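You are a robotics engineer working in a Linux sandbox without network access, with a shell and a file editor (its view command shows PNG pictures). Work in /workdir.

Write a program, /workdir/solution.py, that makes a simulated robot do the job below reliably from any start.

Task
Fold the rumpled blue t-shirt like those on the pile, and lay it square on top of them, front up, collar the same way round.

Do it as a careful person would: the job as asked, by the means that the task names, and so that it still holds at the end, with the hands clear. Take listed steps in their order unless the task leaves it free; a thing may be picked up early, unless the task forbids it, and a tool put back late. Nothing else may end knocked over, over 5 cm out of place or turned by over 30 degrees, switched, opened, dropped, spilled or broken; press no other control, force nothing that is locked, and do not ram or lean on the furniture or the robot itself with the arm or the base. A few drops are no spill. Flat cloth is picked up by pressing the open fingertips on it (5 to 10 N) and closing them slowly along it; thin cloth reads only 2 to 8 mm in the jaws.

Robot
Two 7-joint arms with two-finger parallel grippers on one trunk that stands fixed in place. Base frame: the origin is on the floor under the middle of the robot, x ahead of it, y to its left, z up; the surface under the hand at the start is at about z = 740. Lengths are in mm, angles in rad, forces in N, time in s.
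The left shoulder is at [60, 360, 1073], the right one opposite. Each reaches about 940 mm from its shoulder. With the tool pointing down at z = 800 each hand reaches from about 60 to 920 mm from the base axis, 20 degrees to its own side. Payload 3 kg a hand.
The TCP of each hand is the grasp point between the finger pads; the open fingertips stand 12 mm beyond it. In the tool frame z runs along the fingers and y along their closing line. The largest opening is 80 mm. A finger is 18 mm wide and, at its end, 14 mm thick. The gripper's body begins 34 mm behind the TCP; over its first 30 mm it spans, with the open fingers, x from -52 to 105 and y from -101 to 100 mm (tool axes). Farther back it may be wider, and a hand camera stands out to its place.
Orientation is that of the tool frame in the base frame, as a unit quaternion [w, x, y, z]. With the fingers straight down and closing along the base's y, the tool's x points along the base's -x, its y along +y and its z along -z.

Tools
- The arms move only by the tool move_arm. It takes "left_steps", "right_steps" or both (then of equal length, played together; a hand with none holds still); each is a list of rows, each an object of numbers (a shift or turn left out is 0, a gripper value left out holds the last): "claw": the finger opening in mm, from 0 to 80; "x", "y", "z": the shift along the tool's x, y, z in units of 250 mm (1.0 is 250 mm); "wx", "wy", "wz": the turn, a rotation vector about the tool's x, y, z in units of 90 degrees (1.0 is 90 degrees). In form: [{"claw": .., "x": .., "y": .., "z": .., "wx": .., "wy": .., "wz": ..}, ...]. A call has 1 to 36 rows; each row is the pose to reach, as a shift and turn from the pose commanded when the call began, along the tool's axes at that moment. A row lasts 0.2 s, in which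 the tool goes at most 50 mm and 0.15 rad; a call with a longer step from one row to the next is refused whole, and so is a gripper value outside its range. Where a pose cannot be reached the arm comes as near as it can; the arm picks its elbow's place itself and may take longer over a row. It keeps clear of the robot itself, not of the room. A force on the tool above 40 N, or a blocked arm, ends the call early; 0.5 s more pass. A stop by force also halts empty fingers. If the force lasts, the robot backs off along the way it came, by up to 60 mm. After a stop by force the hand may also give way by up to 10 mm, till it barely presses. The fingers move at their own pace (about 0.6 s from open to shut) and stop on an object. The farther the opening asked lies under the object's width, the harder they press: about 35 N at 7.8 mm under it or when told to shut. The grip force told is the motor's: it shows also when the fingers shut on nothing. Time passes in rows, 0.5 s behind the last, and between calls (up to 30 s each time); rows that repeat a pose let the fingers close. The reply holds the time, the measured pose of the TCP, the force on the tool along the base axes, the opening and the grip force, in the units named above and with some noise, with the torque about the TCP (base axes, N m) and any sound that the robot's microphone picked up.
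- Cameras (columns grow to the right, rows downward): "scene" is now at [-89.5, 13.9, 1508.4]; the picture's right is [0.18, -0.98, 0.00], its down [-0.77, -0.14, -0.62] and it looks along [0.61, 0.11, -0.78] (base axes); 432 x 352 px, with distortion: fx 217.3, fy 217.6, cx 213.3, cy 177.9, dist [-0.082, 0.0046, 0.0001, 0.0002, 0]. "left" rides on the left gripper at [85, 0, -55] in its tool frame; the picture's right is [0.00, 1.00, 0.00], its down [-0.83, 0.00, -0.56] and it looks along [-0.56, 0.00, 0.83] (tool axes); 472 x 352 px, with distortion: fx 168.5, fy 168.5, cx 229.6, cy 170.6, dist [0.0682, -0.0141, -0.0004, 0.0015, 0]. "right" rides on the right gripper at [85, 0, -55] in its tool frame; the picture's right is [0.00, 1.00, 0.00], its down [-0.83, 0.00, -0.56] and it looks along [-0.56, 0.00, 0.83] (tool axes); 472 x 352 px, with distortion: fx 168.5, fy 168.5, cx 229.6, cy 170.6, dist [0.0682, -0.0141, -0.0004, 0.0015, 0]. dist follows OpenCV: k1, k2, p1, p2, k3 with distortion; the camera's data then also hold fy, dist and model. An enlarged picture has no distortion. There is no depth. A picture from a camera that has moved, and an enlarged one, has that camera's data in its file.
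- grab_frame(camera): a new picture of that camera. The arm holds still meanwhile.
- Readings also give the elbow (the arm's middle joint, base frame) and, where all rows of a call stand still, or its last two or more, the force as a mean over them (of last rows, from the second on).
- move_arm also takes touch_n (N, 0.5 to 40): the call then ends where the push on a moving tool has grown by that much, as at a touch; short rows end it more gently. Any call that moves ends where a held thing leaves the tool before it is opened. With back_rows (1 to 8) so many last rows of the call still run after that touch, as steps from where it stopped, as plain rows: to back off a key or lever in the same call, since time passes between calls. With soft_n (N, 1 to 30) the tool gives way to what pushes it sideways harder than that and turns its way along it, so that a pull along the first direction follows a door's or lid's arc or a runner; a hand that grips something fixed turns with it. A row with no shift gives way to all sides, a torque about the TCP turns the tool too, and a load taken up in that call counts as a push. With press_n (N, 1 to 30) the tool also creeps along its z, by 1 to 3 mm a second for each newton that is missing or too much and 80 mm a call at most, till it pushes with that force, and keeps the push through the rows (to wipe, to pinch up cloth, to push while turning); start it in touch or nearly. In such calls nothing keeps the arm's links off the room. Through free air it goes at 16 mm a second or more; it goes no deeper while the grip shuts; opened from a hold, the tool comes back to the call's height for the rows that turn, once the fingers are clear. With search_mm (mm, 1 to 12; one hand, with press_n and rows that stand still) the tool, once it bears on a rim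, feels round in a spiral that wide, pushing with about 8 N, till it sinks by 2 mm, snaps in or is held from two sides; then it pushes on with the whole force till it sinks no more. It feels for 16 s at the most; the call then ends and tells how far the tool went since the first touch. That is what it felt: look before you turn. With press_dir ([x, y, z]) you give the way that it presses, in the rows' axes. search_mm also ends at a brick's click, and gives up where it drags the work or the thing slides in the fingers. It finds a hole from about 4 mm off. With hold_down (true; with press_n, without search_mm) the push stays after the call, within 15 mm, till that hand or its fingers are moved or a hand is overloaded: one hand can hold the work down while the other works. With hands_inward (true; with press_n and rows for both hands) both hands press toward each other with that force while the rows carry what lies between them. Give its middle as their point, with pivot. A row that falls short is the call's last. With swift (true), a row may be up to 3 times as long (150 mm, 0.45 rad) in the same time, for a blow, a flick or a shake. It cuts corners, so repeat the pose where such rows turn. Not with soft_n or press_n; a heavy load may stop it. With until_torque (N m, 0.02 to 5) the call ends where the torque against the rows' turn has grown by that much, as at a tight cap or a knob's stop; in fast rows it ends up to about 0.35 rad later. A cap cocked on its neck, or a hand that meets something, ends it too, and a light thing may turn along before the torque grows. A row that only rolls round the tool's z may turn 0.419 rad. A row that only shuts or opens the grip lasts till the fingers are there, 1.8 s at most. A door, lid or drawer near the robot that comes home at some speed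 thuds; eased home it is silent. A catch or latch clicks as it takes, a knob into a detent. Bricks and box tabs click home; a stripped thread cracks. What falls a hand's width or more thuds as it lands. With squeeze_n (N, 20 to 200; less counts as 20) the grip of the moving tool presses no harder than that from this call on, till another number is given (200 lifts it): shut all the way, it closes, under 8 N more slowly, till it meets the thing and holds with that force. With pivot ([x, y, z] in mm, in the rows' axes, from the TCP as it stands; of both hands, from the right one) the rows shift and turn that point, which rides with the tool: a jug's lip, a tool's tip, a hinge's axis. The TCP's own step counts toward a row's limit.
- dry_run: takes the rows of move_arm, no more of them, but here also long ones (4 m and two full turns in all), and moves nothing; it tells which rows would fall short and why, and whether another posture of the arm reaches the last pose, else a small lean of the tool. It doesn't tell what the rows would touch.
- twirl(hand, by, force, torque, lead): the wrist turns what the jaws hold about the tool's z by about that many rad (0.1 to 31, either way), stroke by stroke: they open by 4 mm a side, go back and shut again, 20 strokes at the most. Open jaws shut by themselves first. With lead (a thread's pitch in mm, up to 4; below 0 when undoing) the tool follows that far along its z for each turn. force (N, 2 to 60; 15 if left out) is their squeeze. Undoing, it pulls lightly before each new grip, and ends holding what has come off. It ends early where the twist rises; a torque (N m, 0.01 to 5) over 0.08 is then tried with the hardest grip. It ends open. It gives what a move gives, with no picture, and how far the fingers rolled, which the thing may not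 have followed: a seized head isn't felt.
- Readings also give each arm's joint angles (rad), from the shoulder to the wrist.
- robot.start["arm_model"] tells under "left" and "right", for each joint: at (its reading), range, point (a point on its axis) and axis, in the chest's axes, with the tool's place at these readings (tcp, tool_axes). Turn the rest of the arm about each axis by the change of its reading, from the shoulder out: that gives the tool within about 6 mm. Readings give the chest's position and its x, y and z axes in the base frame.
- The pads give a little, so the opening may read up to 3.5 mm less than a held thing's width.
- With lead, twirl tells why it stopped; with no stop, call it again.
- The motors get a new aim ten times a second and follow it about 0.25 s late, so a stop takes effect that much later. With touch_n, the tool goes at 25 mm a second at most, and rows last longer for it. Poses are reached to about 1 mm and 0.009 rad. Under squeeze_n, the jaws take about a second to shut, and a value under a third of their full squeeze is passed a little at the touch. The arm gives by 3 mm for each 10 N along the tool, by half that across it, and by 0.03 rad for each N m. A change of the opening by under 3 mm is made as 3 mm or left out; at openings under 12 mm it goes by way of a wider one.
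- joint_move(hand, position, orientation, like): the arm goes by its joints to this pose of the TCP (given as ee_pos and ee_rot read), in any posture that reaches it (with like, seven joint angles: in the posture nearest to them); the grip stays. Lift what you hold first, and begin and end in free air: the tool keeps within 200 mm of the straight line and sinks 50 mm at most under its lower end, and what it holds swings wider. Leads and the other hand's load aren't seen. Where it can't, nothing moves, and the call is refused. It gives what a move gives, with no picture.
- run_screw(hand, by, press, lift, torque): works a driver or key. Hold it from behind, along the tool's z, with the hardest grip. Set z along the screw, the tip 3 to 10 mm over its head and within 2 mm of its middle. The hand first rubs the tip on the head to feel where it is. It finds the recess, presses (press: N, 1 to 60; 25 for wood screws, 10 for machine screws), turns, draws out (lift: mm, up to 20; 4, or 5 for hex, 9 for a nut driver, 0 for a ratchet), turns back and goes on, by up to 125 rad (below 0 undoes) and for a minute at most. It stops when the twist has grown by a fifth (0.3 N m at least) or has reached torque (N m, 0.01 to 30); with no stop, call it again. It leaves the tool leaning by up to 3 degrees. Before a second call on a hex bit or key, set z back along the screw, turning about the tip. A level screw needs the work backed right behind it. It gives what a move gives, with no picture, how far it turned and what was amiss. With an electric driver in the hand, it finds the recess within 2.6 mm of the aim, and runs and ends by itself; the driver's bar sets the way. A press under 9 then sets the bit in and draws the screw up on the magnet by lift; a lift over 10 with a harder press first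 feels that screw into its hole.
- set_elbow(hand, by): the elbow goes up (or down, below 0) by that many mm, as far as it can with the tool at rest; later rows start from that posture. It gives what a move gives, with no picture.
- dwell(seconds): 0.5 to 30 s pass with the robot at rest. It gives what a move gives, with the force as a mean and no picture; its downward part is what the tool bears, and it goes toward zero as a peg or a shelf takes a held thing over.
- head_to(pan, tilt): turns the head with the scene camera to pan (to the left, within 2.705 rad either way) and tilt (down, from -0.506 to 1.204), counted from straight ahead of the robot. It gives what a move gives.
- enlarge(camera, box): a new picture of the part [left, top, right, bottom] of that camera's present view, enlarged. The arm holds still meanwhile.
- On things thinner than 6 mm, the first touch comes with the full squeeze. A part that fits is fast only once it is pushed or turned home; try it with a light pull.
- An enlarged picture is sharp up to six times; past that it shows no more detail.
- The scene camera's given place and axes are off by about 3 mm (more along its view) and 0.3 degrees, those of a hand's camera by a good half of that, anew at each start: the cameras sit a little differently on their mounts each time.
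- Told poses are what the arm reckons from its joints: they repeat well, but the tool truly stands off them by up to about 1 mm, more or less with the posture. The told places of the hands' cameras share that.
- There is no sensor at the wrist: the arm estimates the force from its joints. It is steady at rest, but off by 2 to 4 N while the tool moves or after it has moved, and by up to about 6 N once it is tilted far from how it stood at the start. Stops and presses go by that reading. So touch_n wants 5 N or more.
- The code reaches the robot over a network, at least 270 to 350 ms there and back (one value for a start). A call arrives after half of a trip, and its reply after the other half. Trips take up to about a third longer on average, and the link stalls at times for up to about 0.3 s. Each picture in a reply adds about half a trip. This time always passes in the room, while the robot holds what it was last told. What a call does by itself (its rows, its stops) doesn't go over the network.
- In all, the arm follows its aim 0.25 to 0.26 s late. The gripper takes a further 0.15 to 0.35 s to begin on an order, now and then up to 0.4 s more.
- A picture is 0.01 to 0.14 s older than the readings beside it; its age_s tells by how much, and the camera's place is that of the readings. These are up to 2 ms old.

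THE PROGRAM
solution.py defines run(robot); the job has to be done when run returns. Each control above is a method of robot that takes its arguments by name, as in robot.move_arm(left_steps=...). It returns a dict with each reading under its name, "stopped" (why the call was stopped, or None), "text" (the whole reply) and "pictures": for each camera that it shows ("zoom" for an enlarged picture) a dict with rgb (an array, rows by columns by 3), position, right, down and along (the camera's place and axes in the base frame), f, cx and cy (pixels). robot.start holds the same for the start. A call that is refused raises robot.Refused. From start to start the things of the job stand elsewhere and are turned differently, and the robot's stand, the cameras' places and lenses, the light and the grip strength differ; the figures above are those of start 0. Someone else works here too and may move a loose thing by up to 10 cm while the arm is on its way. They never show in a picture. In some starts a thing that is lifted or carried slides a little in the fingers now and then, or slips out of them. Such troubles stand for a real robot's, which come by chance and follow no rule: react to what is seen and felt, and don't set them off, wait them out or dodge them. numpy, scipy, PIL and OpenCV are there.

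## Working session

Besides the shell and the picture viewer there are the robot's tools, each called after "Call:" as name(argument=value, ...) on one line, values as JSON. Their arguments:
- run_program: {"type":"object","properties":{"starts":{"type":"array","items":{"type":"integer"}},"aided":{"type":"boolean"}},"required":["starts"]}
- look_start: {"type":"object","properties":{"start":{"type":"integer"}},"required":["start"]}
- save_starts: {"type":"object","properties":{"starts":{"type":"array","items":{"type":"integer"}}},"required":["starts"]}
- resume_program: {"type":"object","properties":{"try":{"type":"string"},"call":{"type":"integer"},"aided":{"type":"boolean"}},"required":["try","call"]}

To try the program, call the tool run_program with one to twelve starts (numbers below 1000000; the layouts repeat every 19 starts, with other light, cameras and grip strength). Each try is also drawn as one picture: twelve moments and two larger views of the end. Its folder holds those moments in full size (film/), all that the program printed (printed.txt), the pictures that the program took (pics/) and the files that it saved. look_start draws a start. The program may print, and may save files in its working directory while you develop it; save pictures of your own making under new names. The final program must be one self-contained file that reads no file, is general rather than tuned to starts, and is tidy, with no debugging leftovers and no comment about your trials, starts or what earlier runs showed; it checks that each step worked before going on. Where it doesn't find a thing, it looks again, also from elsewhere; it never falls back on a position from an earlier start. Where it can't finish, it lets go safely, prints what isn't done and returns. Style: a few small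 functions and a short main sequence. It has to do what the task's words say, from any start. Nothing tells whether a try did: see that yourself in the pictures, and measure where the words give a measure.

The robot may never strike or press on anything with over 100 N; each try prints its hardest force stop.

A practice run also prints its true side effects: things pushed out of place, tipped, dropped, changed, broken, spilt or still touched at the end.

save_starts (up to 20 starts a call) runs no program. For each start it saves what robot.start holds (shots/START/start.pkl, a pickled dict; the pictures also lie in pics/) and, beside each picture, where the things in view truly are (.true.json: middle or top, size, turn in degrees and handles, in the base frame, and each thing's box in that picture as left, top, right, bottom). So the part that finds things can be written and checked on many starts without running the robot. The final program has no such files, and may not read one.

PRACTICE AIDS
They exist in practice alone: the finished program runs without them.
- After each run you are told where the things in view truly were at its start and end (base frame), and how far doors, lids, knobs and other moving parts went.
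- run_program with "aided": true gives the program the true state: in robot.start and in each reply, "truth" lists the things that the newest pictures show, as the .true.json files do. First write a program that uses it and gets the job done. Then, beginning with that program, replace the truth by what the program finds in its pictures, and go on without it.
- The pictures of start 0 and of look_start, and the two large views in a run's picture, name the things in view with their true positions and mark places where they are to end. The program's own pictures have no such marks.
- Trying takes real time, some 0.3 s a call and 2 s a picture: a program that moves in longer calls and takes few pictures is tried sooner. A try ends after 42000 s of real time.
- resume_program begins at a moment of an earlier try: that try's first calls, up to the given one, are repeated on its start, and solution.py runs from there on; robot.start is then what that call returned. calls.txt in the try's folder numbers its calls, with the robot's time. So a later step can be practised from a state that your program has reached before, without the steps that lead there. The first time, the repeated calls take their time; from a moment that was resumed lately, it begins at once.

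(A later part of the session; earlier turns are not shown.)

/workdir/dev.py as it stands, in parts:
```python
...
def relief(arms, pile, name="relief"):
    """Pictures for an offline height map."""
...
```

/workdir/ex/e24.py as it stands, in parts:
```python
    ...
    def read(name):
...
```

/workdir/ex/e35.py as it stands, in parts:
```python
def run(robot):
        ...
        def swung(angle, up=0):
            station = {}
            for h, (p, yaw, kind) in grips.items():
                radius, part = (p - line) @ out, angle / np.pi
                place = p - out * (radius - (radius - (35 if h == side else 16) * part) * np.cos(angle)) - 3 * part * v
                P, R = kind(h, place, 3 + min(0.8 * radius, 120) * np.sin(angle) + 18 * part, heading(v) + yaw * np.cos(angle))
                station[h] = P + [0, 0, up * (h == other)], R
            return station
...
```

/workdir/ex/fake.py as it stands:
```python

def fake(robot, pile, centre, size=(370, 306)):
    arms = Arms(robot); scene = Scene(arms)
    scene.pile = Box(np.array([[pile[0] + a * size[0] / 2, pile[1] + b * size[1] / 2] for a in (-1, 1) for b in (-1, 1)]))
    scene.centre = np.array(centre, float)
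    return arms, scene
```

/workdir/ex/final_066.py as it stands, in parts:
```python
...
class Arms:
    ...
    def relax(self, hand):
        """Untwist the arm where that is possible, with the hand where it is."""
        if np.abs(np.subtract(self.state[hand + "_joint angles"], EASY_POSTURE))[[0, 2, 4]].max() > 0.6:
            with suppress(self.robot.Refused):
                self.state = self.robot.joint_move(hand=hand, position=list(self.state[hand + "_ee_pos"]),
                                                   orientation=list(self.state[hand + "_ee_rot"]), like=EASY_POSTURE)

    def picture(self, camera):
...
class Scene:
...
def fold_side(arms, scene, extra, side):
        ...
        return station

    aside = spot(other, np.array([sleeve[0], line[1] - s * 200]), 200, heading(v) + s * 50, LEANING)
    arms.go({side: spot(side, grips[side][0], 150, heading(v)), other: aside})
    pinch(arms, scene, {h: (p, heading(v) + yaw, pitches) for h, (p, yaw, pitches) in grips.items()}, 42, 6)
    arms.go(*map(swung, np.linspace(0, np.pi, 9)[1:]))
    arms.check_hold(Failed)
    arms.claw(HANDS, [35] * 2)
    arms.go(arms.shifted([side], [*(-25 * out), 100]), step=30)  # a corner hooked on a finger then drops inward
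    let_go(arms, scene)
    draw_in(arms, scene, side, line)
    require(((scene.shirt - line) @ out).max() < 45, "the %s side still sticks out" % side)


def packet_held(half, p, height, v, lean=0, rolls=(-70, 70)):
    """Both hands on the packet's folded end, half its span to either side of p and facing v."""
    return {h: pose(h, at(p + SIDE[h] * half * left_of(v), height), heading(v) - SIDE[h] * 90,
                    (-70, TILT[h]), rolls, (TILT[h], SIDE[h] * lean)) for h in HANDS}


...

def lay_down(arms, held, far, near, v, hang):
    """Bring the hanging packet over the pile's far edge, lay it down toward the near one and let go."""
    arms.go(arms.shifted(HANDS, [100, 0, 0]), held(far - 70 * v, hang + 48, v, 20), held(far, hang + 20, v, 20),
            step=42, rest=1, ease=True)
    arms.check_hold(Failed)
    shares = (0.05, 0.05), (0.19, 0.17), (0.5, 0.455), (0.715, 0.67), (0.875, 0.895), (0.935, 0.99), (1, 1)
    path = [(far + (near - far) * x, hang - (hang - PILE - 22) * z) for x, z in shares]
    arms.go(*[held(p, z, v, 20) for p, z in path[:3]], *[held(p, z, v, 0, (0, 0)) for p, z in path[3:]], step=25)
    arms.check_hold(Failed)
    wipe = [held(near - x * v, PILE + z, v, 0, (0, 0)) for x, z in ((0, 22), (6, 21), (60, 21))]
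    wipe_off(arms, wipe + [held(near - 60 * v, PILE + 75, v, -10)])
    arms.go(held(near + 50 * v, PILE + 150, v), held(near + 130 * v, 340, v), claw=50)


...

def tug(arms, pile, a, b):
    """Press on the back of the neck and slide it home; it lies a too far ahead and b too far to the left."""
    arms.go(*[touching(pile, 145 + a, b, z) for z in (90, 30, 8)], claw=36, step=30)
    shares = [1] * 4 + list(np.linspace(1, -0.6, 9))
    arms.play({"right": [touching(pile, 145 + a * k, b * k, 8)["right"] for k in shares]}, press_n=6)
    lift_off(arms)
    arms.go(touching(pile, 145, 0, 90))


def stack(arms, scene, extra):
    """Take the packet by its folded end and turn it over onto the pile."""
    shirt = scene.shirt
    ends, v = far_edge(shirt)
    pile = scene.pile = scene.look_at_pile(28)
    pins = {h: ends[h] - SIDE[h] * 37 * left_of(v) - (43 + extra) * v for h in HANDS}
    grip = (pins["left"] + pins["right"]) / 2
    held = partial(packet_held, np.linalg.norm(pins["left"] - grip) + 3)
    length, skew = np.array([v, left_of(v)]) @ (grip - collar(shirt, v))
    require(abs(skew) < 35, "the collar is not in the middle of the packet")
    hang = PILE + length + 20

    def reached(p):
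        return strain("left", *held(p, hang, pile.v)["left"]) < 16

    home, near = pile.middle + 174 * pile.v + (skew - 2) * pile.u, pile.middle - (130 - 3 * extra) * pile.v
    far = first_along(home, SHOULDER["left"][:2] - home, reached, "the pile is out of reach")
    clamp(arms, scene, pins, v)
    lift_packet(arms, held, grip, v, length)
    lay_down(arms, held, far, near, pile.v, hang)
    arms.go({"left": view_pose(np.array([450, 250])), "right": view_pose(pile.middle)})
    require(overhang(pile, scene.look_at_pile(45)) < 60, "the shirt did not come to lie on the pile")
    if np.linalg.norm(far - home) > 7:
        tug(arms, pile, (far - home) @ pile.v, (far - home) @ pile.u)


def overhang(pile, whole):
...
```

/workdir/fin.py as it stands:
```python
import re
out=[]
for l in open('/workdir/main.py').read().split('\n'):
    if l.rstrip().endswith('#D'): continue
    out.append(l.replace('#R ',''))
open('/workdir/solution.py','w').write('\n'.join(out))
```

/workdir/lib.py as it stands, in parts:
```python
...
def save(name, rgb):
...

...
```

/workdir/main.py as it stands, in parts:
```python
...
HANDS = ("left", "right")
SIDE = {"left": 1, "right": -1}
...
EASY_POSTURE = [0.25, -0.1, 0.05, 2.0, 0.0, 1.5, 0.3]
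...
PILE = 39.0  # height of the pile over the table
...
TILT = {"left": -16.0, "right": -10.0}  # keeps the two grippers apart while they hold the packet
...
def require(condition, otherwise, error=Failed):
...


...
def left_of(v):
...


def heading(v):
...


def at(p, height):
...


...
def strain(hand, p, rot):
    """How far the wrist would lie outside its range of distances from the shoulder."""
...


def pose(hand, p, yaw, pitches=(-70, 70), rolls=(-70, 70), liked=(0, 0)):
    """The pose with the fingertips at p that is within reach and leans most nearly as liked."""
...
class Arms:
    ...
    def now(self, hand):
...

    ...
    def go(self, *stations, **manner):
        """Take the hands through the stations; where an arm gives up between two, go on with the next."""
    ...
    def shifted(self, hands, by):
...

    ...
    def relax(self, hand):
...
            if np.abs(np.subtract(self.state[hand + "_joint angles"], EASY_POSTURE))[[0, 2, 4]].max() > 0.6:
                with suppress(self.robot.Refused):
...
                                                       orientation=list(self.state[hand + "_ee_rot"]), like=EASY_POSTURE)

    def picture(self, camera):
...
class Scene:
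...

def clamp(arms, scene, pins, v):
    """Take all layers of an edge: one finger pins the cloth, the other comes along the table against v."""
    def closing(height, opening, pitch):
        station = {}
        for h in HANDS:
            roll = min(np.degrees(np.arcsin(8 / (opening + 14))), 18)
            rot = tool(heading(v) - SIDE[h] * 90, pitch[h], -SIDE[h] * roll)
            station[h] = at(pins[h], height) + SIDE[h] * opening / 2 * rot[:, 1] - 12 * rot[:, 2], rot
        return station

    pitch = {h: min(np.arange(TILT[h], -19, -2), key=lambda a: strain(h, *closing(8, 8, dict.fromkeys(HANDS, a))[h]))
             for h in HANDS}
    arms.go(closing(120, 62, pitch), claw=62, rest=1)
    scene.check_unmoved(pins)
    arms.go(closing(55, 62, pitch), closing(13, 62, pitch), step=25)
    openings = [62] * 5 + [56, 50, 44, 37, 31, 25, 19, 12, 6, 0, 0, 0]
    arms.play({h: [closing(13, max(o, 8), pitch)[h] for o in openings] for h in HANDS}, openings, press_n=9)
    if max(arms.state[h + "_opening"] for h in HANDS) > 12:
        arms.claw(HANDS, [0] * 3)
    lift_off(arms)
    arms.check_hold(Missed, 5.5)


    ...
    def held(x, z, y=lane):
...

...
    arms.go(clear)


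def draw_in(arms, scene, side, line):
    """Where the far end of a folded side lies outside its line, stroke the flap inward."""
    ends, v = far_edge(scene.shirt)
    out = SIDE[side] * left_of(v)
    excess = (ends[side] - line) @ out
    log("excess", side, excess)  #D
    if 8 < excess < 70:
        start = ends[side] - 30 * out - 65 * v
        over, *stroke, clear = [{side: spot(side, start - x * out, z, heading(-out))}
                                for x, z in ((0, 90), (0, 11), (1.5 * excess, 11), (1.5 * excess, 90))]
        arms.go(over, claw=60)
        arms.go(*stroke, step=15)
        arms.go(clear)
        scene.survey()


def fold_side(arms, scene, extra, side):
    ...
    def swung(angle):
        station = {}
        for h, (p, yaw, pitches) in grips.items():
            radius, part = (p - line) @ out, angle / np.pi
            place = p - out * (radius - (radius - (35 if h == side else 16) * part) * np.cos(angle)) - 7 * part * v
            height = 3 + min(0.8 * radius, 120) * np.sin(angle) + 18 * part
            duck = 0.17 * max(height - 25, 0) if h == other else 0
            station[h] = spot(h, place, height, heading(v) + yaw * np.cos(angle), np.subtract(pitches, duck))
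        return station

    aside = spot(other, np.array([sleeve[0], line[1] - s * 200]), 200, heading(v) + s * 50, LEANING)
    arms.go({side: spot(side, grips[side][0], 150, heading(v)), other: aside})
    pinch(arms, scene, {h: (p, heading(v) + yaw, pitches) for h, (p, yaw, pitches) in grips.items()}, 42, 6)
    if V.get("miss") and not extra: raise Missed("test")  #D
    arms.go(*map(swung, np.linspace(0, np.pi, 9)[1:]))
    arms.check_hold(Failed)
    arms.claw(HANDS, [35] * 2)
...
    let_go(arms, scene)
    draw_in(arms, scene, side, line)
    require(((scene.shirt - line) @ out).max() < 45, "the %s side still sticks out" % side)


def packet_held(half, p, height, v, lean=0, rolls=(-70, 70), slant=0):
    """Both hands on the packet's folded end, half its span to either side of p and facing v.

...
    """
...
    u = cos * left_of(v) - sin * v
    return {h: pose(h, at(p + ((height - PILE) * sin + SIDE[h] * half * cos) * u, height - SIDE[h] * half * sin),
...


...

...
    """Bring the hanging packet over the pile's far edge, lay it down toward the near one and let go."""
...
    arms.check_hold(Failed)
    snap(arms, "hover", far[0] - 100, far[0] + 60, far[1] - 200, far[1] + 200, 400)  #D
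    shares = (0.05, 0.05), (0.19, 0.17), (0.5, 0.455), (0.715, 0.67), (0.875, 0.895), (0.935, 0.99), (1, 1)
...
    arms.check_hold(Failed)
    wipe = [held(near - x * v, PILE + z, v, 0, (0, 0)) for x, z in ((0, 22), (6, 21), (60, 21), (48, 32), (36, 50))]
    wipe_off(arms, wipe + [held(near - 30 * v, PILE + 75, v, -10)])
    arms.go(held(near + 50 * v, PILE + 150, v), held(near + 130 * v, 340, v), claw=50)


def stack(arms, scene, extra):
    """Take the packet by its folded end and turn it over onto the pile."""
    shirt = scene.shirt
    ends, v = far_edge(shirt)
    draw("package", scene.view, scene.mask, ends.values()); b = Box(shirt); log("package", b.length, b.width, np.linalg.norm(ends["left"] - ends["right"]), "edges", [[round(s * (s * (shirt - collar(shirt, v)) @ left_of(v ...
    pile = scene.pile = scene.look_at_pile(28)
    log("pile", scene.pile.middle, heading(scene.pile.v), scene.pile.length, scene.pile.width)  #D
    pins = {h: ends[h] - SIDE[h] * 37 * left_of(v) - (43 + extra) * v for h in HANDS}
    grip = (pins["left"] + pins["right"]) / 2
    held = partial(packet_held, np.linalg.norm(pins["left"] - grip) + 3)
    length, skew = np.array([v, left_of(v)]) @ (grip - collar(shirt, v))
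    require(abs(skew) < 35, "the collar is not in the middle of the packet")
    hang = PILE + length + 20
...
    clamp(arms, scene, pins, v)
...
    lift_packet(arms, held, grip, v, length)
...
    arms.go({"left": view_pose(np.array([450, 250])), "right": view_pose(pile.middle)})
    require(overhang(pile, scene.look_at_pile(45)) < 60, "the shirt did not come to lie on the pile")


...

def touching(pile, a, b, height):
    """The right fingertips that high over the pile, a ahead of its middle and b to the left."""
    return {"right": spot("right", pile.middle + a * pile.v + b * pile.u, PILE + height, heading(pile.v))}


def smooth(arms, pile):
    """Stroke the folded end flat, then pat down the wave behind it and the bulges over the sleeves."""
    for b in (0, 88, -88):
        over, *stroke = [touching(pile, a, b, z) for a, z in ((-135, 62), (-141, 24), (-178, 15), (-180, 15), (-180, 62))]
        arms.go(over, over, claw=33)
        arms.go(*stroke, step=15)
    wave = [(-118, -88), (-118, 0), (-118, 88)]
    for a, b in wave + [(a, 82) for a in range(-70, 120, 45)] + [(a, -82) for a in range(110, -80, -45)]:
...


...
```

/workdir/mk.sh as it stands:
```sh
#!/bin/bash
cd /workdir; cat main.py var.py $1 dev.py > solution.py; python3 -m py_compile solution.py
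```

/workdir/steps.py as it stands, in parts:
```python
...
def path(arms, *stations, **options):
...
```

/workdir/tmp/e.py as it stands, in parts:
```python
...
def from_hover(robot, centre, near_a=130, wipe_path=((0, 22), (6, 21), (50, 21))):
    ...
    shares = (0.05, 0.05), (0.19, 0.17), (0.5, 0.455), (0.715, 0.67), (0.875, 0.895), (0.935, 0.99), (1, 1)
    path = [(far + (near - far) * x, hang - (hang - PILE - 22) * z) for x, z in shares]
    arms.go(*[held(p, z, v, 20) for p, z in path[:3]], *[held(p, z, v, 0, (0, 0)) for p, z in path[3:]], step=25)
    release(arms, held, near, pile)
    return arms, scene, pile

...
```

View /workdir/tmp/sheet.png

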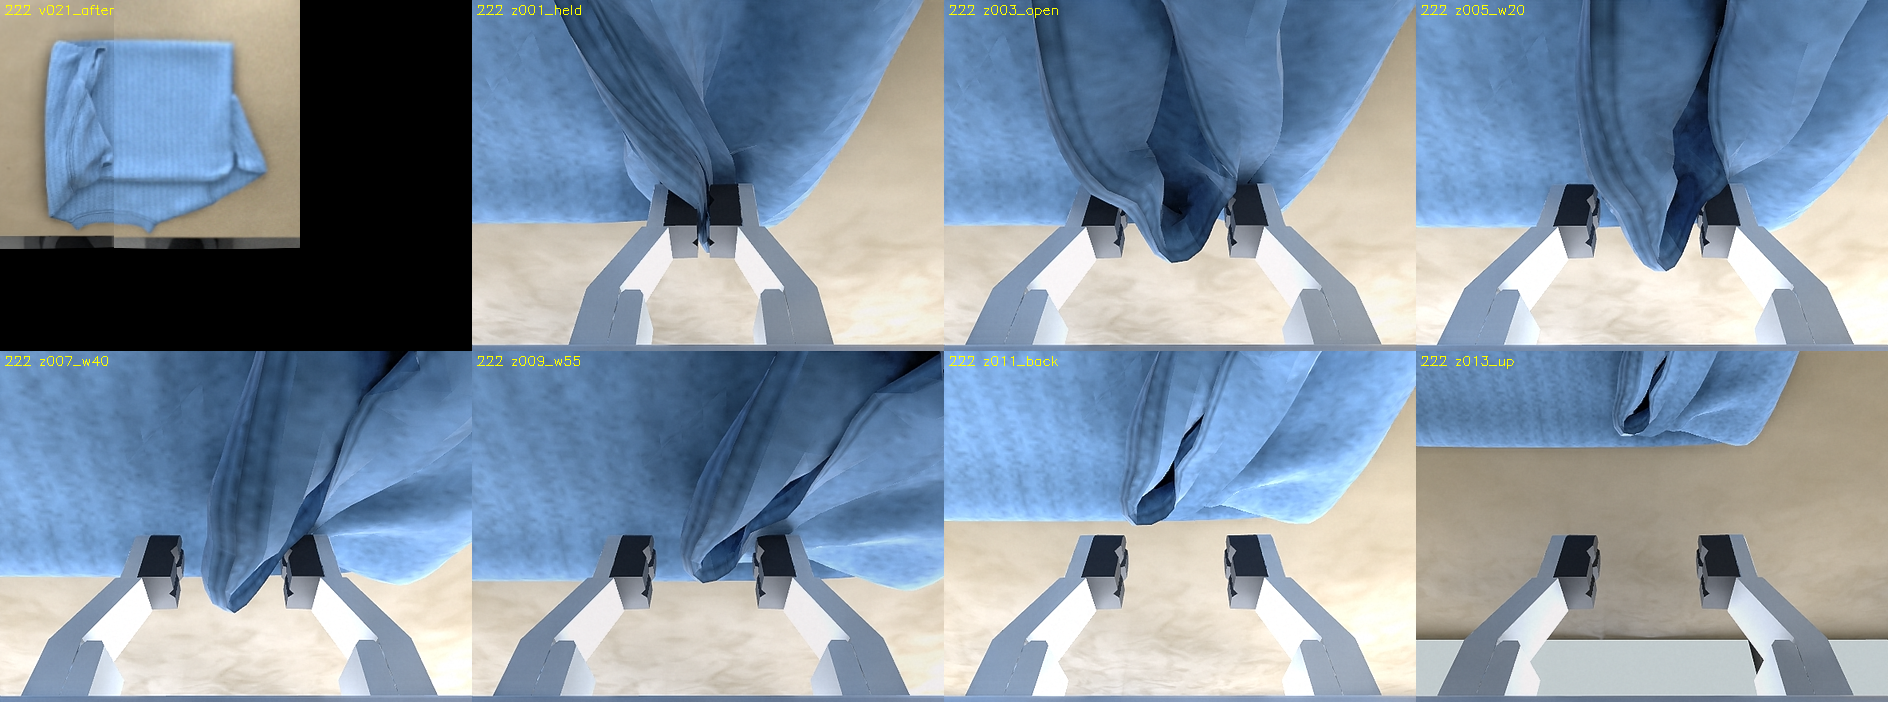

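```bash
cd /workdir && python3 - <<'EOF'
s=open('main.py').read()
def rep(a,b):
    global s
    assert s.count(a)==1,(s.count(a),a)
    s=s.replace(a,b)
rep('''        """Untwist the arm where that is possible, with the hand where it is."""
        if np.abs(np.subtract(self.state[hand + "_joint angles"], EASY_POSTURE))[[0, 2, 4]].max() > 0.6:
            with suppress(self.robot.Refused):
                self.state = self.robot.joint_move(hand=hand, position=list(self.state[hand + "_ee_pos"]),
                                                   orientation=list(self.state[hand + "_ee_rot"]), like=EASY_POSTURE)
''','''        """Untwist the arm with the hand where it is or, if it stays twisted there, a little farther ahead."""
        for ahead in (0, 45):
            if np.abs(np.subtract(self.state[hand + "_joint angles"], EASY_POSTURE))[[0, 2, 4]].max() > 0.6:
                with suppress(self.robot.Refused):
                    self.state = self.robot.joint_move(hand=hand, position=(self.now(hand)[0] + [ahead, 0, 0]).tolist(),
                                                       orientation=list(self.state[hand + "_ee_rot"]), like=EASY_POSTURE)
''')
rep(''' * np.cos(angle)) - 3 * part * v''',''' * np.cos(angle)) - 7 * part * v''')
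rep('''    arms.go(arms.shifted([side], [*(-25 * out), 100]), step=30)  # a corner hooked on a finger then drops inward
''','''    lay_corner(arms, side, -out)
''')
rep('''def draw_in(arms''','''def lay_corner(arms, hand, inward):
    """Wipe the corner that stands between the open fingers over onto the shirt, and back out of it."""
    *wipe, clear = [arms.shifted([hand], [*(x * inward), z]) for x, z in ((55, -2), (45, 10), (35, 30), (35, 100))]
    arms.go(*wipe, step=12)
    arms.go(clear)


def draw_in(arms''')
rep('''def packet_held(half, p, height, v, lean=0, rolls=(-70, 70)):
    """Both hands on the packet's folded end, half its span to either side of p and facing v."""
    return {h: pose(h, at(p + SIDE[h] * half * left_of(v), height), heading(v) - SIDE[h] * 90,
                    (-70, TILT[h]), rolls, (TILT[h], SIDE[h] * lean)) for h in HANDS}
''','''def packet_held(half, p, height, v, lean=0, rolls=(-70, 70), slant=0):
    """Both hands on the packet's folded end, half its span to either side of p and facing v.

    A slant spares the left arm some reach: the hands stand more to the left and the packet hangs askew toward p.
    """
    cos, sin = np.cos(np.radians(slant)), np.sin(np.radians(slant))
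    u = cos * left_of(v) - sin * v
    return {h: pose(h, at(p + ((height - PILE) * sin + SIDE[h] * half * cos) * u, height - SIDE[h] * half * sin),
                    heading(v) + slant - SIDE[h] * 90, (-70, TILT[h]), rolls, (TILT[h], SIDE[h] * lean)) for h in HANDS}
''')
rep('''def lay_down(arms, held, far, near, v, hang):''','''def lay_down(arms, held, far, near, v, hang, slant):''')
rep('''    arms.go(arms.shifted(HANDS, [100, 0, 0]), held(far - 70 * v, hang + 48, v, 20), held(far, hang + 20, v, 20),
            step=42, rest=1, ease=True)
''','''    over = [held(far - x * v, hang + z, v, 20, slant=slant) for x, z in ((70, 48), (0, 20))]
    arms.go(arms.shifted(HANDS, [100, 0, 0]), *over, step=42, rest=1, ease=True)
''')
rep('''    path = [(far + (near - far) * x, hang - (hang - PILE - 22) * z) for x, z in shares]
    arms.go(*[held(p, z, v, 20) for p, z in path[:3]], *[held(p, z, v, 0, (0, 0)) for p, z in path[3:]], step=25)
''','''    path = [partial(held, far + (near - far) * x, hang - (hang - PILE - 22) * z, v, slant=slant * (1 - x)) for x, z in shares]
    arms.go(*[station(lean=20) for station in path[:3]], *[station(rolls=(0, 0)) for station in path[3:]], step=25)
''')
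i=s.index('def tug('); j=s.index('def stack(')
s=s[:i]+s[j:]
i=s.index('    def reached(p):'); j=s.index('    clamp(arms, scene, pins, v)')
s=s[:i].rstrip('\n')+'''
    far, near = pile.middle + 176 * pile.v + (skew - 2) * pile.u, pile.middle - (126 - 3 * extra) * pile.v
    slants = [a for a in range(13) if strain("left", *held(far, hang, pile.v, slant=a)["left"]) < 16]
    require(slants, "the pile is out of reach")
'''+s[j:]
rep('''"far", far - pile.middle)  #D''','''"slant", slants[0], "far", far - pile.middle)  #D''')
rep('''    lay_down(arms, held, far, near, pile.v, hang)''','''    lay_down(arms, held, far - 1.5 * slants[0] * pile.v, near, pile.v, hang, slants[0])''')
rep('''    if np.linalg.norm(far - home) > 7:
        relief(arms, pile, "relief_0")  #D
        tug(arms, pile, (far - home) @ pile.v, (far - home) @ pile.u)
''','')
# move touching next to its users
i=s.index('def touching('); j=s.index('def stack(')
t=s[i:j]; s=s[:i]+s[j:]
rep('def smooth(',t+'def smooth(')
open('main.py','w').write(s)
EOF
sed -n '/^def packet_held/,/^def neaten/p' main.py; grep -n first_along main.py; python3 fin.py; python3 -m py_compile solution.py; cat tmp/fake.py | head -40
```

```text
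def packet_held(half, p, height, v, lean=0, rolls=(-70, 70), slant=0):
    """Both hands on the packet's folded end, half its span to either side of p and facing v.

    A slant spares the left arm some reach: the hands stand more to the left and the packet hangs askew toward p.
    """
    cos, sin = np.cos(np.radians(slant)), np.sin(np.radians(slant))
    u = cos * left_of(v) - sin * v
    return {h: pose(h, at(p + ((height - PILE) * sin + SIDE[h] * half * cos) * u, height - SIDE[h] * half * sin),
                    heading(v) + slant - SIDE[h] * 90, (-70, TILT[h]), rolls, (TILT[h], SIDE[h] * lean)) for h in HANDS}


def lift_packet(arms, held, grip, v, length):
    """Raise the packet, then trail its collar end toward the robot, which takes the curl out of it."""
    def hanging(x, lift):
        return held(np.array([x, grip[1]]), length + lift, v, 20)

    rise = [held(grip - x * v, z, v, lean) for x, z, lean in ((15, 70, -20), (110, 250, -10), (70, length + 70, 0))]
    arms.go(*rise, hanging(750, 60), hanging(750, 10), step=42, ease=True)
    arms.go(hanging(660, -50), hanging(590, -50), hanging(580, 90), step=35)
    arms.check_hold(Failed)


def lay_down(arms, held, far, near, v, hang, slant):
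    """Bring the hanging packet over the pile's far edge, lay it down toward the near one and let go."""
    over = [held(far - x * v, hang + z, v, 20, slant=slant) for x, z in ((70, 48), (0, 20))]
    arms.go(arms.shifted(HANDS, [100, 0, 0]), *over, step=42, rest=1, ease=True)
    arms.check_hold(Failed)
    snap(arms, "hover", far[0] - 100, far[0] + 60, far[1] - 200, far[1] + 200, 400)  #D
    shares = (0.05, 0.05), (0.19, 0.17), (0.5, 0.455), (0.715, 0.67), (0.875, 0.895), (0.935, 0.99), (1, 1)
    path = [partial(held, far + (near - far) * x, hang - (hang - PILE - 22) * z, v, slant=slant * (1 - x)) for x, z in shares]
    arms.go(*[station(lean=20) for station in path[:3]], *[station(rolls=(0, 0)) for station in path[3:]], step=25)
    arms.check_hold(Failed)
    wipe = [held(near - x * v, PILE + z, v, 0, (0, 0)) for x, z in ((0, 22), (6, 21), (60, 21), (48, 32), (36, 50))]
    wipe_off(arms, wipe + [held(near - 30 * v, PILE + 75, v, -10)])
    arms.go(held(near + 50 * v, PILE + 150, v), held(near + 130 * v, 340, v), claw=50)


def stack(arms, scene, extra):
    """Take the packet by its folded end and turn it over onto the pile."""
    shirt = scene.shirt
    ends, v = far_edge(shirt)
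    draw("package", scene.view, scene.mask, ends.values()); b = Box(shirt); log("package", b.length, b.width, np.linalg.norm(ends["left"] - ends["right"]), "edges", [[round(s * (s * (shirt - collar(shirt, v)) @ left_of(v))[abs((shirt - collar(shirt, v)) @ v - a) < 4].max()) for a in (70, 130, 200, 270, 330)] for s in (1, -1)])  #D
    pile = scene.pile = scene.look_at_pile(28)
    log("pile", scene.pile.middle, heading(scene.pile.v), scene.pile.length, scene.pile.width)  #D
    pins = {h: ends[h] - SIDE[h] * 37 * left_of(v) - (43 + extra) * v for h in HANDS}
    grip = (pins["left"] + pins["right"]) / 2
    held = partial(packet_held, np.linalg.norm(pins["left"] - grip) + 3)
    length, skew = np.array([v, left_of(v)]) @ (grip - collar(shirt, v))
    require(abs(skew) < 35, "the collar is not in the middle of the packet")
    hang = PILE + length + 20
    far, near = pile.middle + 176 * pile.v + (skew - 2) * pile.u, pile.middle - (126 - 3 * extra) * pile.v
    slants = [a for a in range(13) if strain("left", *held(far, hang, pile.v, slant=a)["left"]) < 16]
    require(slants, "the pile is out of reach")
    clamp(arms, scene, pins, v)
    log("length", length, "skew", -skew, "slant", slants[0], "far", far - pile.middle)  #D
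    lift_packet(arms, held, grip, v, length)
    lay_down(arms, held, far - 1.5 * slants[0] * pile.v, near, pile.v, hang, slants[0])
    arms.go({"left": view_pose(np.array([450, 250])), "right": view_pose(pile.middle)})
    require(overhang(pile, scene.look_at_pile(45)) < 60, "the shirt did not come to lie on the pile")


def overhang(pile, whole):
    """How far the outline of the pile with the shirt on it passes that of the pile before."""
    d = whole.middle - pile.middle
    log("done", d, whole.length, whole.width)  #D
    return max(abs(d @ pile.v) + (whole.length - pile.length) / 2, abs(d @ pile.u) + (whole.width - pile.width) / 2)


def touching(pile, a, b, height):
    """The right fingertips that high over the pile, a ahead of its middle and b to the left."""
    return {"right": spot("right", pile.middle + a * pile.v + b * pile.u, PILE + height, heading(pile.v))}


def smooth(arms, pile):
    """Stroke the folded end flat, then pat down the wave behind it and the bulges over the sleeves."""
    for b in (0, 88, -88):
        over, *stroke = [touching(pile, a, b, z) for a, z in ((-135, 62), (-141, 24), (-178, 15), (-180, 15), (-180, 62))]
        arms.go(over, over, claw=33)
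        arms.go(*stroke, step=15)
    wave = [(-118, -88), (-118, 0), (-118, 88)]
    for a, b in wave + [(a, 82) for a in range(-70, 120, 45)] + [(a, -82) for a in range(110, -80, -45)]:
        over, close, down = [touching(pile, a, b, z) for z in (57, 20, 12)]
        arms.go(over, over, close, down, down, over, step=48)


def nudge(arms, pile, s):
    """Nudge one side of the shirt flush with the pile; s is 1 for the left side and -1 for the right."""
    def beside(a, gap, height=1):
        place = pile.middle + s * (a * pile.v + (pile.width / 2 + 9 + gap) * pile.u)
        return {"right": spot("right", place, PILE + height, heading(pile.v) + 90, (8 * s, 40))}

    arms.go(beside(-120, 45, 110), claw=26)
    arms.go(*[beside(a, gap) for a in (-120, -40, 40, 120) for gap in (45, 20, 0, 0, 45)], beside(120, 45, 110))


def neaten(arms, scene, extra):
45:def first_along(p, direction, good, otherwise):
479:    cuff = first_along(sleeve - (14 + extra) * unit(out - 0.7 * v), -out - 0.4 * v, free, "the sleeve is out of reach")
# offline smoke test of the pose maths
import sys; sys.path.insert(0,'/workdir')
import numpy as np, solution as S
for h in S.HANDS:
    r=S.tool(-S.SIDE[h]*90,0.0,-S.SIDE[h]*20.0); print(h, r[:,2].round(2), (S.SIDE[h]*r[:,1]).round(2))
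    print(S.pose(h,S.at((680,-484+S.SIDE[h]*105),390),-S.SIDE[h]*90,(-70,0),(-70,70),(-4,0)))
print(S.spot('left',np.array([380,340]),3,20))
```

```bash
cd /workdir && sed -i '/relief(arms, pile, "relief_a")/d' main.py && ./mk.sh && cp main.py ex/main_075.py && cat sum.py cmp.sh
```

```text
import sys,glob,re,os
for r in sorted(glob.glob(f'/workdir/runs/{sys.argv[1]}*'),key=lambda r:int(r.split('start')[1])):
    L=open(r+'/log.txt').read().split('\n'); out=[r.split('start')[1]+':']; on=False; necks=[]
    for i,l in enumerate(L):
        l=l.replace('np.float64','')
        if l.startswith('variant'): out.append(re.sub(r"[{}' ]","",l[8:]))
        if l.startswith('package'): out.append('P '+re.sub(r'\.\d','',l[8:]).replace(', ',','))
        if l.startswith('length'):
            on=True; out.append('o'+'/'.join(re.findall(r' o([\d.]+)',[x for x in L[:i] if x.startswith('#')][-1]))); out.append(l[l.index('skew'):].replace(', ',','))
        if on and 'truth' in l and 'neck' in l:
            n=re.search(r'neck: (\[[^]]*\])',l).group(1).replace(' ','')
            if n not in necks: necks.append(n)
            last=l
        if l.startswith(('MISSED','REFUSED')) or 'stopped' in l or 'Failed:' in l: out.append('!!'+(l[l.index('stopped'):] if 'stopped' in l else l)[:90])
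        if l.startswith('done'): out.append(l)
    if necks: out.append('\n     necks '+''.join(necks)+' sleeves '+''.join(re.findall(r'\[[^][]*\]',last[last.index('own_c'):])[2:4]).replace(' ','')+' '+re.search(r'top_z: \d+',last).group(0))
    print(*out)
#!/bin/bash
# cmp.sh RUN:stage ...
cd /workdir; i=0; fs=""
for a in "$@"; do R=_${a#*:} python3 relief.py ${a%%:*} 4 1.1; cp tmp/relief.png tmp/c$i.png; fs="$fs tmp/c$i.png"; i=$((i+1)); done
python3 - $fs <<'P'
import sys,cv2,numpy as np
a=[cv2.imread(f) for f in sys.argv[1:]]; w=a[0].shape[1]//4 if a[0].shape[1]>1500 else a[0].shape[1]
a=[x[:,:w] for x in a]
while len(a)%3 and len(a)>3: a.append(0*a[0])
cv2.imwrite('tmp/a.png',np.vstack([np.hstack(a[i:i+3]) for i in range(0,len(a),3)]))
P
```

Call:
run_program(starts=[216,219,222,220,203,214,215,223,211,202,205,209], aided=true)

```text
start 216: the program ran to its end; ended at 268 s after 114 calls; force stops 0; side effects: none; picture: runs/075_start216/film.png
truly, at the start (base frame, mm): blue t-shirt middle [564.0, 41.0, 751.0], its own corners (two of the hem, then the upper outer ends) [[298.0, 248.0, 742.0], [342.0, -191.0, 741.0], [725.0, -204.0, 762.0], [686.0, 286.0, 741.0]], the middle of its top edge [723.0, 42.0, 742.0], 55% lying open; folded blue t-shirt middle [474.0, -434.0, 769.0], turned -89.0 degrees; folded blue t-shirt middle [491.0, -429.0, 749.0], turned -91.0 degrees
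truly, at the end (base frame, mm): blue t-shirt middle [444.0, -436.0, 792.0], its own corners (two of the hem, then the upper outer ends) [[493.0, -378.0, 786.0], [530.0, -522.0, 805.0], [502.0, -496.0, 780.0], [497.0, -423.0, 784.0]], the middle of its top edge [637.0, -439.0, 781.0], 29% lying open; folded blue t-shirt middle [473.0, -434.0, 769.0], turned -89.0 degrees; folded blue t-shirt middle [491.0, -429.0, 749.0], turned -91.0 degrees
The shirt lies folded on the pile.

start 219: the program ran to its end; ended at 265 s after 114 calls; force stops 0; side effects: none; picture: runs/075_start219/film.png
truly, at the start (base frame, mm): blue t-shirt middle [682.0, 78.0, 751.0], its own corners (two of the hem, then the upper outer ends) [[424.0, 295.0, 742.0], [452.0, -146.0, 741.0], [834.0, -173.0, 762.0], [814.0, 317.0, 741.0]], the middle of its top edge [841.0, 72.0, 742.0], 56% lying open; folded blue t-shirt middle [574.0, -384.0, 769.0], turned -89.0 degrees; folded blue t-shirt middle [591.0, -379.0, 749.0], turned -91.0 degrees
truly, at the end (base frame, mm): blue t-shirt middle [562.0, -393.0, 792.0], its own corners (two of the hem, then the upper outer ends) [[659.0, -380.0, 781.0], [641.0, -454.0, 783.0], [618.0, -411.0, 787.0], [584.0, -392.0, 786.0]], the middle of its top edge [761.0, -391.0, 780.0], 27% lying open; folded blue t-shirt middle [574.0, -384.0, 769.0], turned -89.0 degrees; folded blue t-shirt middle [591.0, -379.0, 749.0], turned -91.0 degrees
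The shirt lies folded on the pile.

start 222: the program ran to its end; ended at 255 s after 114 calls; force stops 0; side effects: none; picture: runs/075_start222/film.png
truly, at the start (base frame, mm): blue t-shirt middle [622.0, -20.0, 751.0], its own corners (two of the hem, then the upper outer ends) [[361.0, 193.0, 742.0], [395.0, -247.0, 741.0], [778.0, -268.0, 763.0], [750.0, 222.0, 741.0]], the middle of its top edge [781.0, -23.0, 742.0], 56% lying open; folded blue t-shirt middle [524.0, -484.0, 769.0], turned -89.0 degrees; folded blue t-shirt middle [541.0, -479.0, 749.0], turned -91.0 degrees
truly, at the end (base frame, mm): blue t-shirt middle [494.0, -481.0, 792.0], its own corners (two of the hem, then the upper outer ends) [[583.0, -432.0, 788.0], [572.0, -535.0, 784.0], [527.0, -497.0, 780.0], [549.0, -466.0, 784.0]], the middle of its top edge [693.0, -476.0, 781.0], 30% lying open; folded blue t-shirt middle [524.0, -484.0, 769.0], turned -89.0 degrees; folded blue t-shirt middle [541.0, -479.0, 749.0], turned -91.0 degrees
The shirt lies folded on the pile.

start 220: the program ran to its end; ended at 258 s after 114 calls; force stops 0; side effects: none; picture: runs/075_start220/film.png
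truly, at the start (base frame, mm): blue t-shirt middle [534.0, -46.0, 751.0], its own corners (two of the hem, then the upper outer ends) [[284.0, 180.0, 742.0], [296.0, -261.0, 741.0], [676.0, -304.0, 760.0], [674.0, 189.0, 741.0]], the middle of its top edge [692.0, -57.0, 742.0], 56% lying open; folded blue t-shirt middle [474.0, -484.0, 769.0], turned -89.0 degrees; folded blue t-shirt middle [491.0, -479.0, 749.0], turned -91.0 degrees
truly, at the end (base frame, mm): blue t-shirt middle [452.0, -485.0, 792.0], its own corners (two of the hem, then the upper outer ends) [[557.0, -462.0, 781.0], [526.0, -559.0, 786.0], [476.0, -517.0, 784.0], [493.0, -439.0, 780.0]], the middle of its top edge [643.0, -486.0, 783.0], 27% lying open; folded blue t-shirt middle [474.0, -484.0, 769.0], turned -89.0 degrees; folded blue t-shirt middle [491.0, -479.0, 749.0], turned -91.0 degrees
The shirt lies folded on the pile.

start 203: the program ran to its end; ended at 270 s after 114 calls; force stops 0; side effects: none; picture: runs/075_start203/film.png
truly, at the start (base frame, mm): blue t-shirt middle [622.0, -20.0, 751.0], its own corners (two of the hem, then the upper outer ends) [[361.0, 193.0, 742.0], [395.0, -247.0, 741.0], [778.0, -268.0, 763.0], [750.0, 222.0, 741.0]], the middle of its top edge [781.0, -23.0, 742.0], 56% lying open; folded blue t-shirt middle [524.0, -484.0, 769.0], turned -89.0 degrees; folded blue t-shirt middle [541.0, -479.0, 749.0], turned -91.0 degrees
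truly, at the end (base frame, mm): blue t-shirt middle [505.0, -484.0, 792.0], its own corners (two of the hem, then the upper outer ends) [[577.0, -430.0, 781.0], [583.0, -529.0, 796.0], [537.0, -544.0, 780.0], [540.0, -432.0, 780.0]], the middle of its top edge [707.0, -483.0, 781.0], 29% lying open; folded blue t-shirt middle [524.0, -484.0, 769.0], turned -89.0 degrees; folded blue t-shirt middle [541.0, -479.0, 749.0], turned -91.0 degrees
The shirt lies folded on the pile.

start 214: the program ran to its end; ended at 260 s after 114 calls; force stops 0; side effects: none; picture: runs/075_start214/film.png
truly, at the start (base frame, mm): blue t-shirt middle [536.0, 43.0, 751.0], its own corners (two of the hem, then the upper outer ends) [[287.0, 271.0, 742.0], [296.0, -171.0, 741.0], [677.0, -214.0, 763.0], [678.0, 277.0, 741.0]], the middle of its top edge [694.0, 31.0, 742.0], 56% lying open; folded blue t-shirt middle [474.0, -434.0, 769.0], turned -89.0 degrees; folded blue t-shirt middle [491.0, -429.0, 749.0], turned -91.0 degrees
truly, at the end (base frame, mm): blue t-shirt middle [463.0, -433.0, 792.0], its own corners (two of the hem, then the upper outer ends) [[515.0, -377.0, 784.0], [557.0, -512.0, 804.0], [526.0, -481.0, 780.0], [494.0, -420.0, 789.0]], the middle of its top edge [652.0, -433.0, 781.0], 27% lying open; folded blue t-shirt middle [474.0, -434.0, 769.0], turned -89.0 degrees; folded blue t-shirt middle [491.0, -429.0, 749.0], turned -91.0 degrees
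The shirt lies folded on the pile.

start 215: the program ran to its end; ended at 257 s after 114 calls; force stops 0; side effects: none; picture: runs/075_start215/film.png
truly, at the start (base frame, mm): blue t-shirt middle [554.0, 107.0, 751.0], its own corners (two of the hem, then the upper outer ends) [[278.0, 300.0, 742.0], [345.0, -136.0, 741.0], [728.0, -129.0, 763.0], [664.0, 358.0, 741.0]], the middle of its top edge [713.0, 116.0, 742.0], 56% lying open; folded blue t-shirt middle [474.0, -384.0, 769.0], turned -89.0 degrees; folded blue t-shirt middle [491.0, -379.0, 749.0], turned -91.0 degrees
truly, at the end (base frame, mm): blue t-shirt middle [454.0, -378.0, 791.0], its own corners (two of the hem, then the upper outer ends) [[519.0, -331.0, 791.0], [534.0, -452.0, 786.0], [493.0, -410.0, 780.0], [523.0, -356.0, 781.0]], the middle of its top edge [648.0, -366.0, 781.0], 29% lying open; folded blue t-shirt middle [474.0, -384.0, 769.0], turned -89.0 degrees; folded blue t-shirt middle [491.0, -379.0, 749.0], turned -91.0 degrees
The shirt lies folded on the pile.

start 223: the program ran to its end; ended at 257 s after 114 calls; force stops 0; side effects: none; picture: runs/075_start223/film.png
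truly, at the start (base frame, mm): blue t-shirt middle [550.0, 163.0, 751.0], its own corners (two of the hem, then the upper outer ends) [[289.0, 377.0, 742.0], [323.0, -63.0, 741.0], [705.0, -85.0, 763.0], [679.0, 405.0, 741.0]], the middle of its top edge [709.0, 160.0, 742.0], 55% lying open; folded blue t-shirt middle [474.0, -334.0, 769.0], turned -89.0 degrees; folded blue t-shirt middle [491.0, -329.0, 749.0], turned -91.0 degrees
truly, at the end (base frame, mm): blue t-shirt middle [462.0, -332.0, 792.0], its own corners (two of the hem, then the upper outer ends) [[527.0, -268.0, 789.0], [555.0, -411.0, 803.0], [515.0, -405.0, 780.0], [515.0, -306.0, 780.0]], the middle of its top edge [652.0, -326.0, 781.0], 27% lying open; folded blue t-shirt middle [474.0, -334.0, 769.0], turned -89.0 degrees; folded blue t-shirt middle [491.0, -329.0, 749.0], turned -91.0 degrees
The shirt lies folded on the pile.

start 211: the program ran to its end; ended at 261 s after 116 calls; force stops 0; side effects: none; picture: runs/075_start211/film.png
truly, at the start (base frame, mm): blue t-shirt middle [676.0, 109.0, 751.0], its own corners (two of the hem, then the upper outer ends) [[416.0, 324.0, 742.0], [448.0, -116.0, 741.0], [830.0, -140.0, 763.0], [806.0, 350.0, 741.0]], the middle of its top edge [835.0, 105.0, 742.0], 56% lying open; folded blue t-shirt middle [574.0, -384.0, 769.0], turned -89.0 degrees; folded blue t-shirt middle [591.0, -379.0, 749.0], turned -91.0 degrees
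truly, at the end (base frame, mm): blue t-shirt middle [541.0, -383.0, 791.0], its own corners (two of the hem, then the upper outer ends) [[593.0, -320.0, 791.0], [615.0, -452.0, 792.0], [592.0, -443.0, 780.0], [595.0, -351.0, 781.0]], the middle of its top edge [741.0, -397.0, 781.0], 31% lying open; folded blue t-shirt middle [574.0, -384.0, 769.0], turned -89.0 degrees; folded blue t-shirt middle [591.0, -379.0, 749.0], turned -91.0 degrees
Not done: make it smooth and square. Stopped because the shirt stands 37 mm over the pile's edge.

start 202: the program ran to its end; ended at 263 s after 114 calls; force stops 0; side effects: none; picture: runs/075_start202/film.png
truly, at the start (base frame, mm): blue t-shirt middle [573.0, -21.0, 751.0], its own corners (two of the hem, then the upper outer ends) [[324.0, 207.0, 742.0], [333.0, -235.0, 741.0], [714.0, -278.0, 762.0], [714.0, 213.0, 741.0]], the middle of its top edge [731.0, -33.0, 742.0], 56% lying open; folded blue t-shirt middle [474.0, -484.0, 769.0], turned -89.0 degrees; folded blue t-shirt middle [491.0, -479.0, 749.0], turned -91.0 degrees
truly, at the end (base frame, mm): blue t-shirt middle [457.0, -483.0, 791.0], its own corners (two of the hem, then the upper outer ends) [[543.0, -442.0, 781.0], [526.0, -556.0, 783.0], [482.0, -507.0, 783.0], [524.0, -469.0, 785.0]], the middle of its top edge [651.0, -482.0, 781.0], 29% lying open; folded blue t-shirt middle [474.0, -484.0, 769.0], turned -89.0 degrees; folded blue t-shirt middle [491.0, -479.0, 749.0], turned -91.0 degrees
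The shirt lies folded on the pile.

start 205: the program ran to its end; ended at 262 s after 114 calls; force stops 0; side effects: none; picture: runs/075_start205/film.png
truly, at the start (base frame, mm): blue t-shirt middle [610.0, 40.0, 751.0], its own corners (two of the hem, then the upper outer ends) [[360.0, 267.0, 742.0], [371.0, -174.0, 741.0], [752.0, -216.0, 763.0], [751.0, 274.0, 741.0]], the middle of its top edge [768.0, 29.0, 742.0], 56% lying open; folded blue t-shirt middle [524.0, -434.0, 769.0], turned -89.0 degrees; folded blue t-shirt middle [541.0, -429.0, 749.0], turned -91.0 degrees
truly, at the end (base frame, mm): blue t-shirt middle [507.0, -436.0, 792.0], its own corners (two of the hem, then the upper outer ends) [[561.0, -400.0, 788.0], [596.0, -481.0, 794.0], [547.0, -522.0, 780.0], [565.0, -443.0, 786.0]], the middle of its top edge [710.0, -434.0, 780.0], 29% lying open; folded blue t-shirt middle [524.0, -434.0, 769.0], turned -89.0 degrees; folded blue t-shirt middle [541.0, -429.0, 749.0], turned -91.0 degrees
The shirt lies folded on the pile.

start 209: the program ran to its end; ended at 259 s after 115 calls; force stops 0; side effects: none; picture: runs/075_start209/film.png
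truly, at the start (base frame, mm): blue t-shirt middle [578.0, 74.0, 751.0], its own corners (two of the hem, then the upper outer ends) [[332.0, 305.0, 742.0], [336.0, -136.0, 741.0], [716.0, -185.0, 762.0], [723.0, 306.0, 741.0]], the middle of its top edge [736.0, 60.0, 742.0], 56% lying open; folded blue t-shirt middle [524.0, -384.0, 769.0], turned -89.0 degrees; folded blue t-shirt middle [541.0, -379.0, 749.0], turned -91.0 degrees
truly, at the end (base frame, mm): blue t-shirt middle [504.0, -391.0, 792.0], its own corners (two of the hem, then the upper outer ends) [[568.0, -345.0, 781.0], [595.0, -451.0, 797.0], [557.0, -444.0, 780.0], [556.0, -376.0, 781.0]], the middle of its top edge [698.0, -395.0, 781.0], 28% lying open; folded blue t-shirt middle [524.0, -384.0, 769.0], turned -89.0 degrees; folded blue t-shirt middle [541.0, -379.0, 749.0], turned -91.0 degrees
The shirt lies folded on the pile.
```

```bash
cd /workdir; python3 sum.py 075 | cut -c1-330; python3 tmp/stages.py 075 tmp/out.png 216 219 222 220 203 214 215 223 211 202 205 209 > /dev/null; python3 -c "
from PIL import Image
im=Image.open('tmp/out.png'); print(im.size); im.crop((0,0,im.size[0],1200)).save('tmp/a.png'); im.crop((0,1200,im.size[0],2400)).save('tmp/b.png')"
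```

```text
202:  P 383 289 262 edges [[139,135,133,130,124],[-143,-147,-149,-147,-145]] o7.8/7.4 skew 11.2 slant 1 far [176.2,-10.1] done [5.6, 3.1] 365.8 308.8 done [2.0, 1.2] 373.0 306.5 
     necks [668,-491,804][669,-491,804][653,-482,781][651,-482,781] sleeves [482,-507,783][524,-469,785] top_z: 821
203:  P 384 290 271 edges [[143,141,141,138,136],[-139,-144,-148,-146,-140]] o7.0/7.5 skew 1.9 slant 5 far [176.0,-0.9] done [8.8, 6.8] 368.0 296.0 done [9.8, 5.8] 370.0 294.0 
     necks [715,-479,803][714,-479,803][708,-484,781][707,-483,781] sleeves [537,-544,780][540,-432,780] top_z: 820
205:  P 385 291 258 edges [[144,141,139,134,127],[-144,-147,-145,-142,-135]] o6.1/7.6 skew 3.8 slant 0 far [176.1,-2.6] done [9.6, 0.8] 368.0 280.0 done [8.0, 1.0] 371.0 286.2 
     necks [725,-430,808][712,-435,779][710,-434,780] sleeves [547,-522,780][565,-443,786] top_z: 816
209:  P 379 282 246 edges [[140,140,138,133,129],[-136,-140,-140,-134,-121]] o6.7/8.0 skew -3.4 slant 0 far [176.0,4.2] done [6.6, -1.8] 360.0 292.0 done [2.6, 0.2] 368.0 296.0 
     necks [723,-400,807][725,-400,808][698,-397,781][698,-395,781] sleeves [557,-444,780][556,-376,781] top_z: 814
211:  P 384 294 268 edges [[143,140,142,140,135],[-151,-152,-150,-147,-141]] o7.9/7.6 skew 3.1 slant 0 far [176.1,-2.0] done [-4.6, 3.9] 376.0 319.8 done [-17.8, 1.4] 398.0 313.2 !!<run_path>.Failed: the shirt stands 37 mm over the pile's edge 
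     necks [767,-407,811][766,-406,811][742,-397,781][741,-397,781] sleeves [592,-443,780][595,-351,781] top_z: 819
214:  P 384 285 242 edges [[141,139,136,130,124],[-141,-139,-140,-132,-124]] o7.0/7.3 skew -1.0 slant 0 far [176.0,2.1] done [8.9, 3.6] 366.5 290.0 done [8.0, 3.6] 367.3 297.0 
     necks [674,-436,807][679,-436,807][654,-432,781][652,-433,781] sleeves [526,-481,780][494,-420,789] top_z: 818
215:  P 373 289 270 edges [[138,141,143,146,141],[-137,-141,-144,-136,-133]] o7.2/7.2 skew -4.0 slant 0 far [175.9,6.3] done [6.8, 7.7] 364.0 296.0 done [5.8, 7.7] 366.0 296.0 
     necks [666,-369,806][673,-369,807][648,-366,781] sleeves [493,-410,780][523,-356,781] top_z: 817
216:  P 382 287 260 edges [[141,141,138,136,131],[-143,-143,-144,-140,-135]] o7.1/7.0 skew 2.7 slant 0 far [176.0,-4.7] done [2.6, 3.0] 364.5 298.6 done [-11.1, 1.2] 382.7 302.2 
     necks [668,-451,808][666,-450,808][642,-438,781][637,-439,781] sleeves [502,-496,780][497,-423,784] top_z: 817
219:  P 382 288 253 edges [[141,138,133,128,117],[-146,-146,-147,-146,-141]] o8.1/7.3 skew 11.8 slant 1 far [176.2,-10.7] done [10.2, -12.2] 366.9 298.2 done [9.1, -11.0] 365.0 295.6 
     necks [778,-395,805][777,-395,805][761,-391,777][761,-391,780] sleeves [618,-411,787][584,-392,786] top_z: 816
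220:  P 376 292 262 edges [[143,141,138,134,128],[-147,-147,-147,-144,-136]] o7.0/8.3 skew 4.2 slant 1 far [176.0,-4.8] done [3.8, -4.1] 361.4 287.0 done [-0.5, -4.1] 369.9 287.3 
     necks [671,-493,808][670,-493,807][648,-487,781][643,-486,783] sleeves [476,-517,784][493,-439,780] top_z: 820
222:  P 386 286 266 edges [[138,136,138,137,135],[-146,-146,-149,-145,-140]] o7.0/7.5 skew 2.3 slant 5 far [176.1,-0.1] done [1.7, 1.3] 374.4 290.6 done [-5.2, 0.8] 386.0 294.0 
     necks [711,-464,813][709,-464,813][695,-476,781][693,-476,781] sleeves [527,-497,780][549,-466,784] top_z: 818
223:  P 375 288 255 edges [[143,143,142,138,133],[-141,-141,-142,-136,-126]] o6.5/8.2 skew -3.5 slant 0 far [175.9,4.7] done [11.6, 11.3] 364.0 294.0 done [9.8, 7.0] 363.7 292.2 
     necks [679,-322,805][678,-322,805][653,-327,781][652,-326,781] sleeves [515,-405,780][515,-306,780] top_z: 817
(1920, 2400)
```

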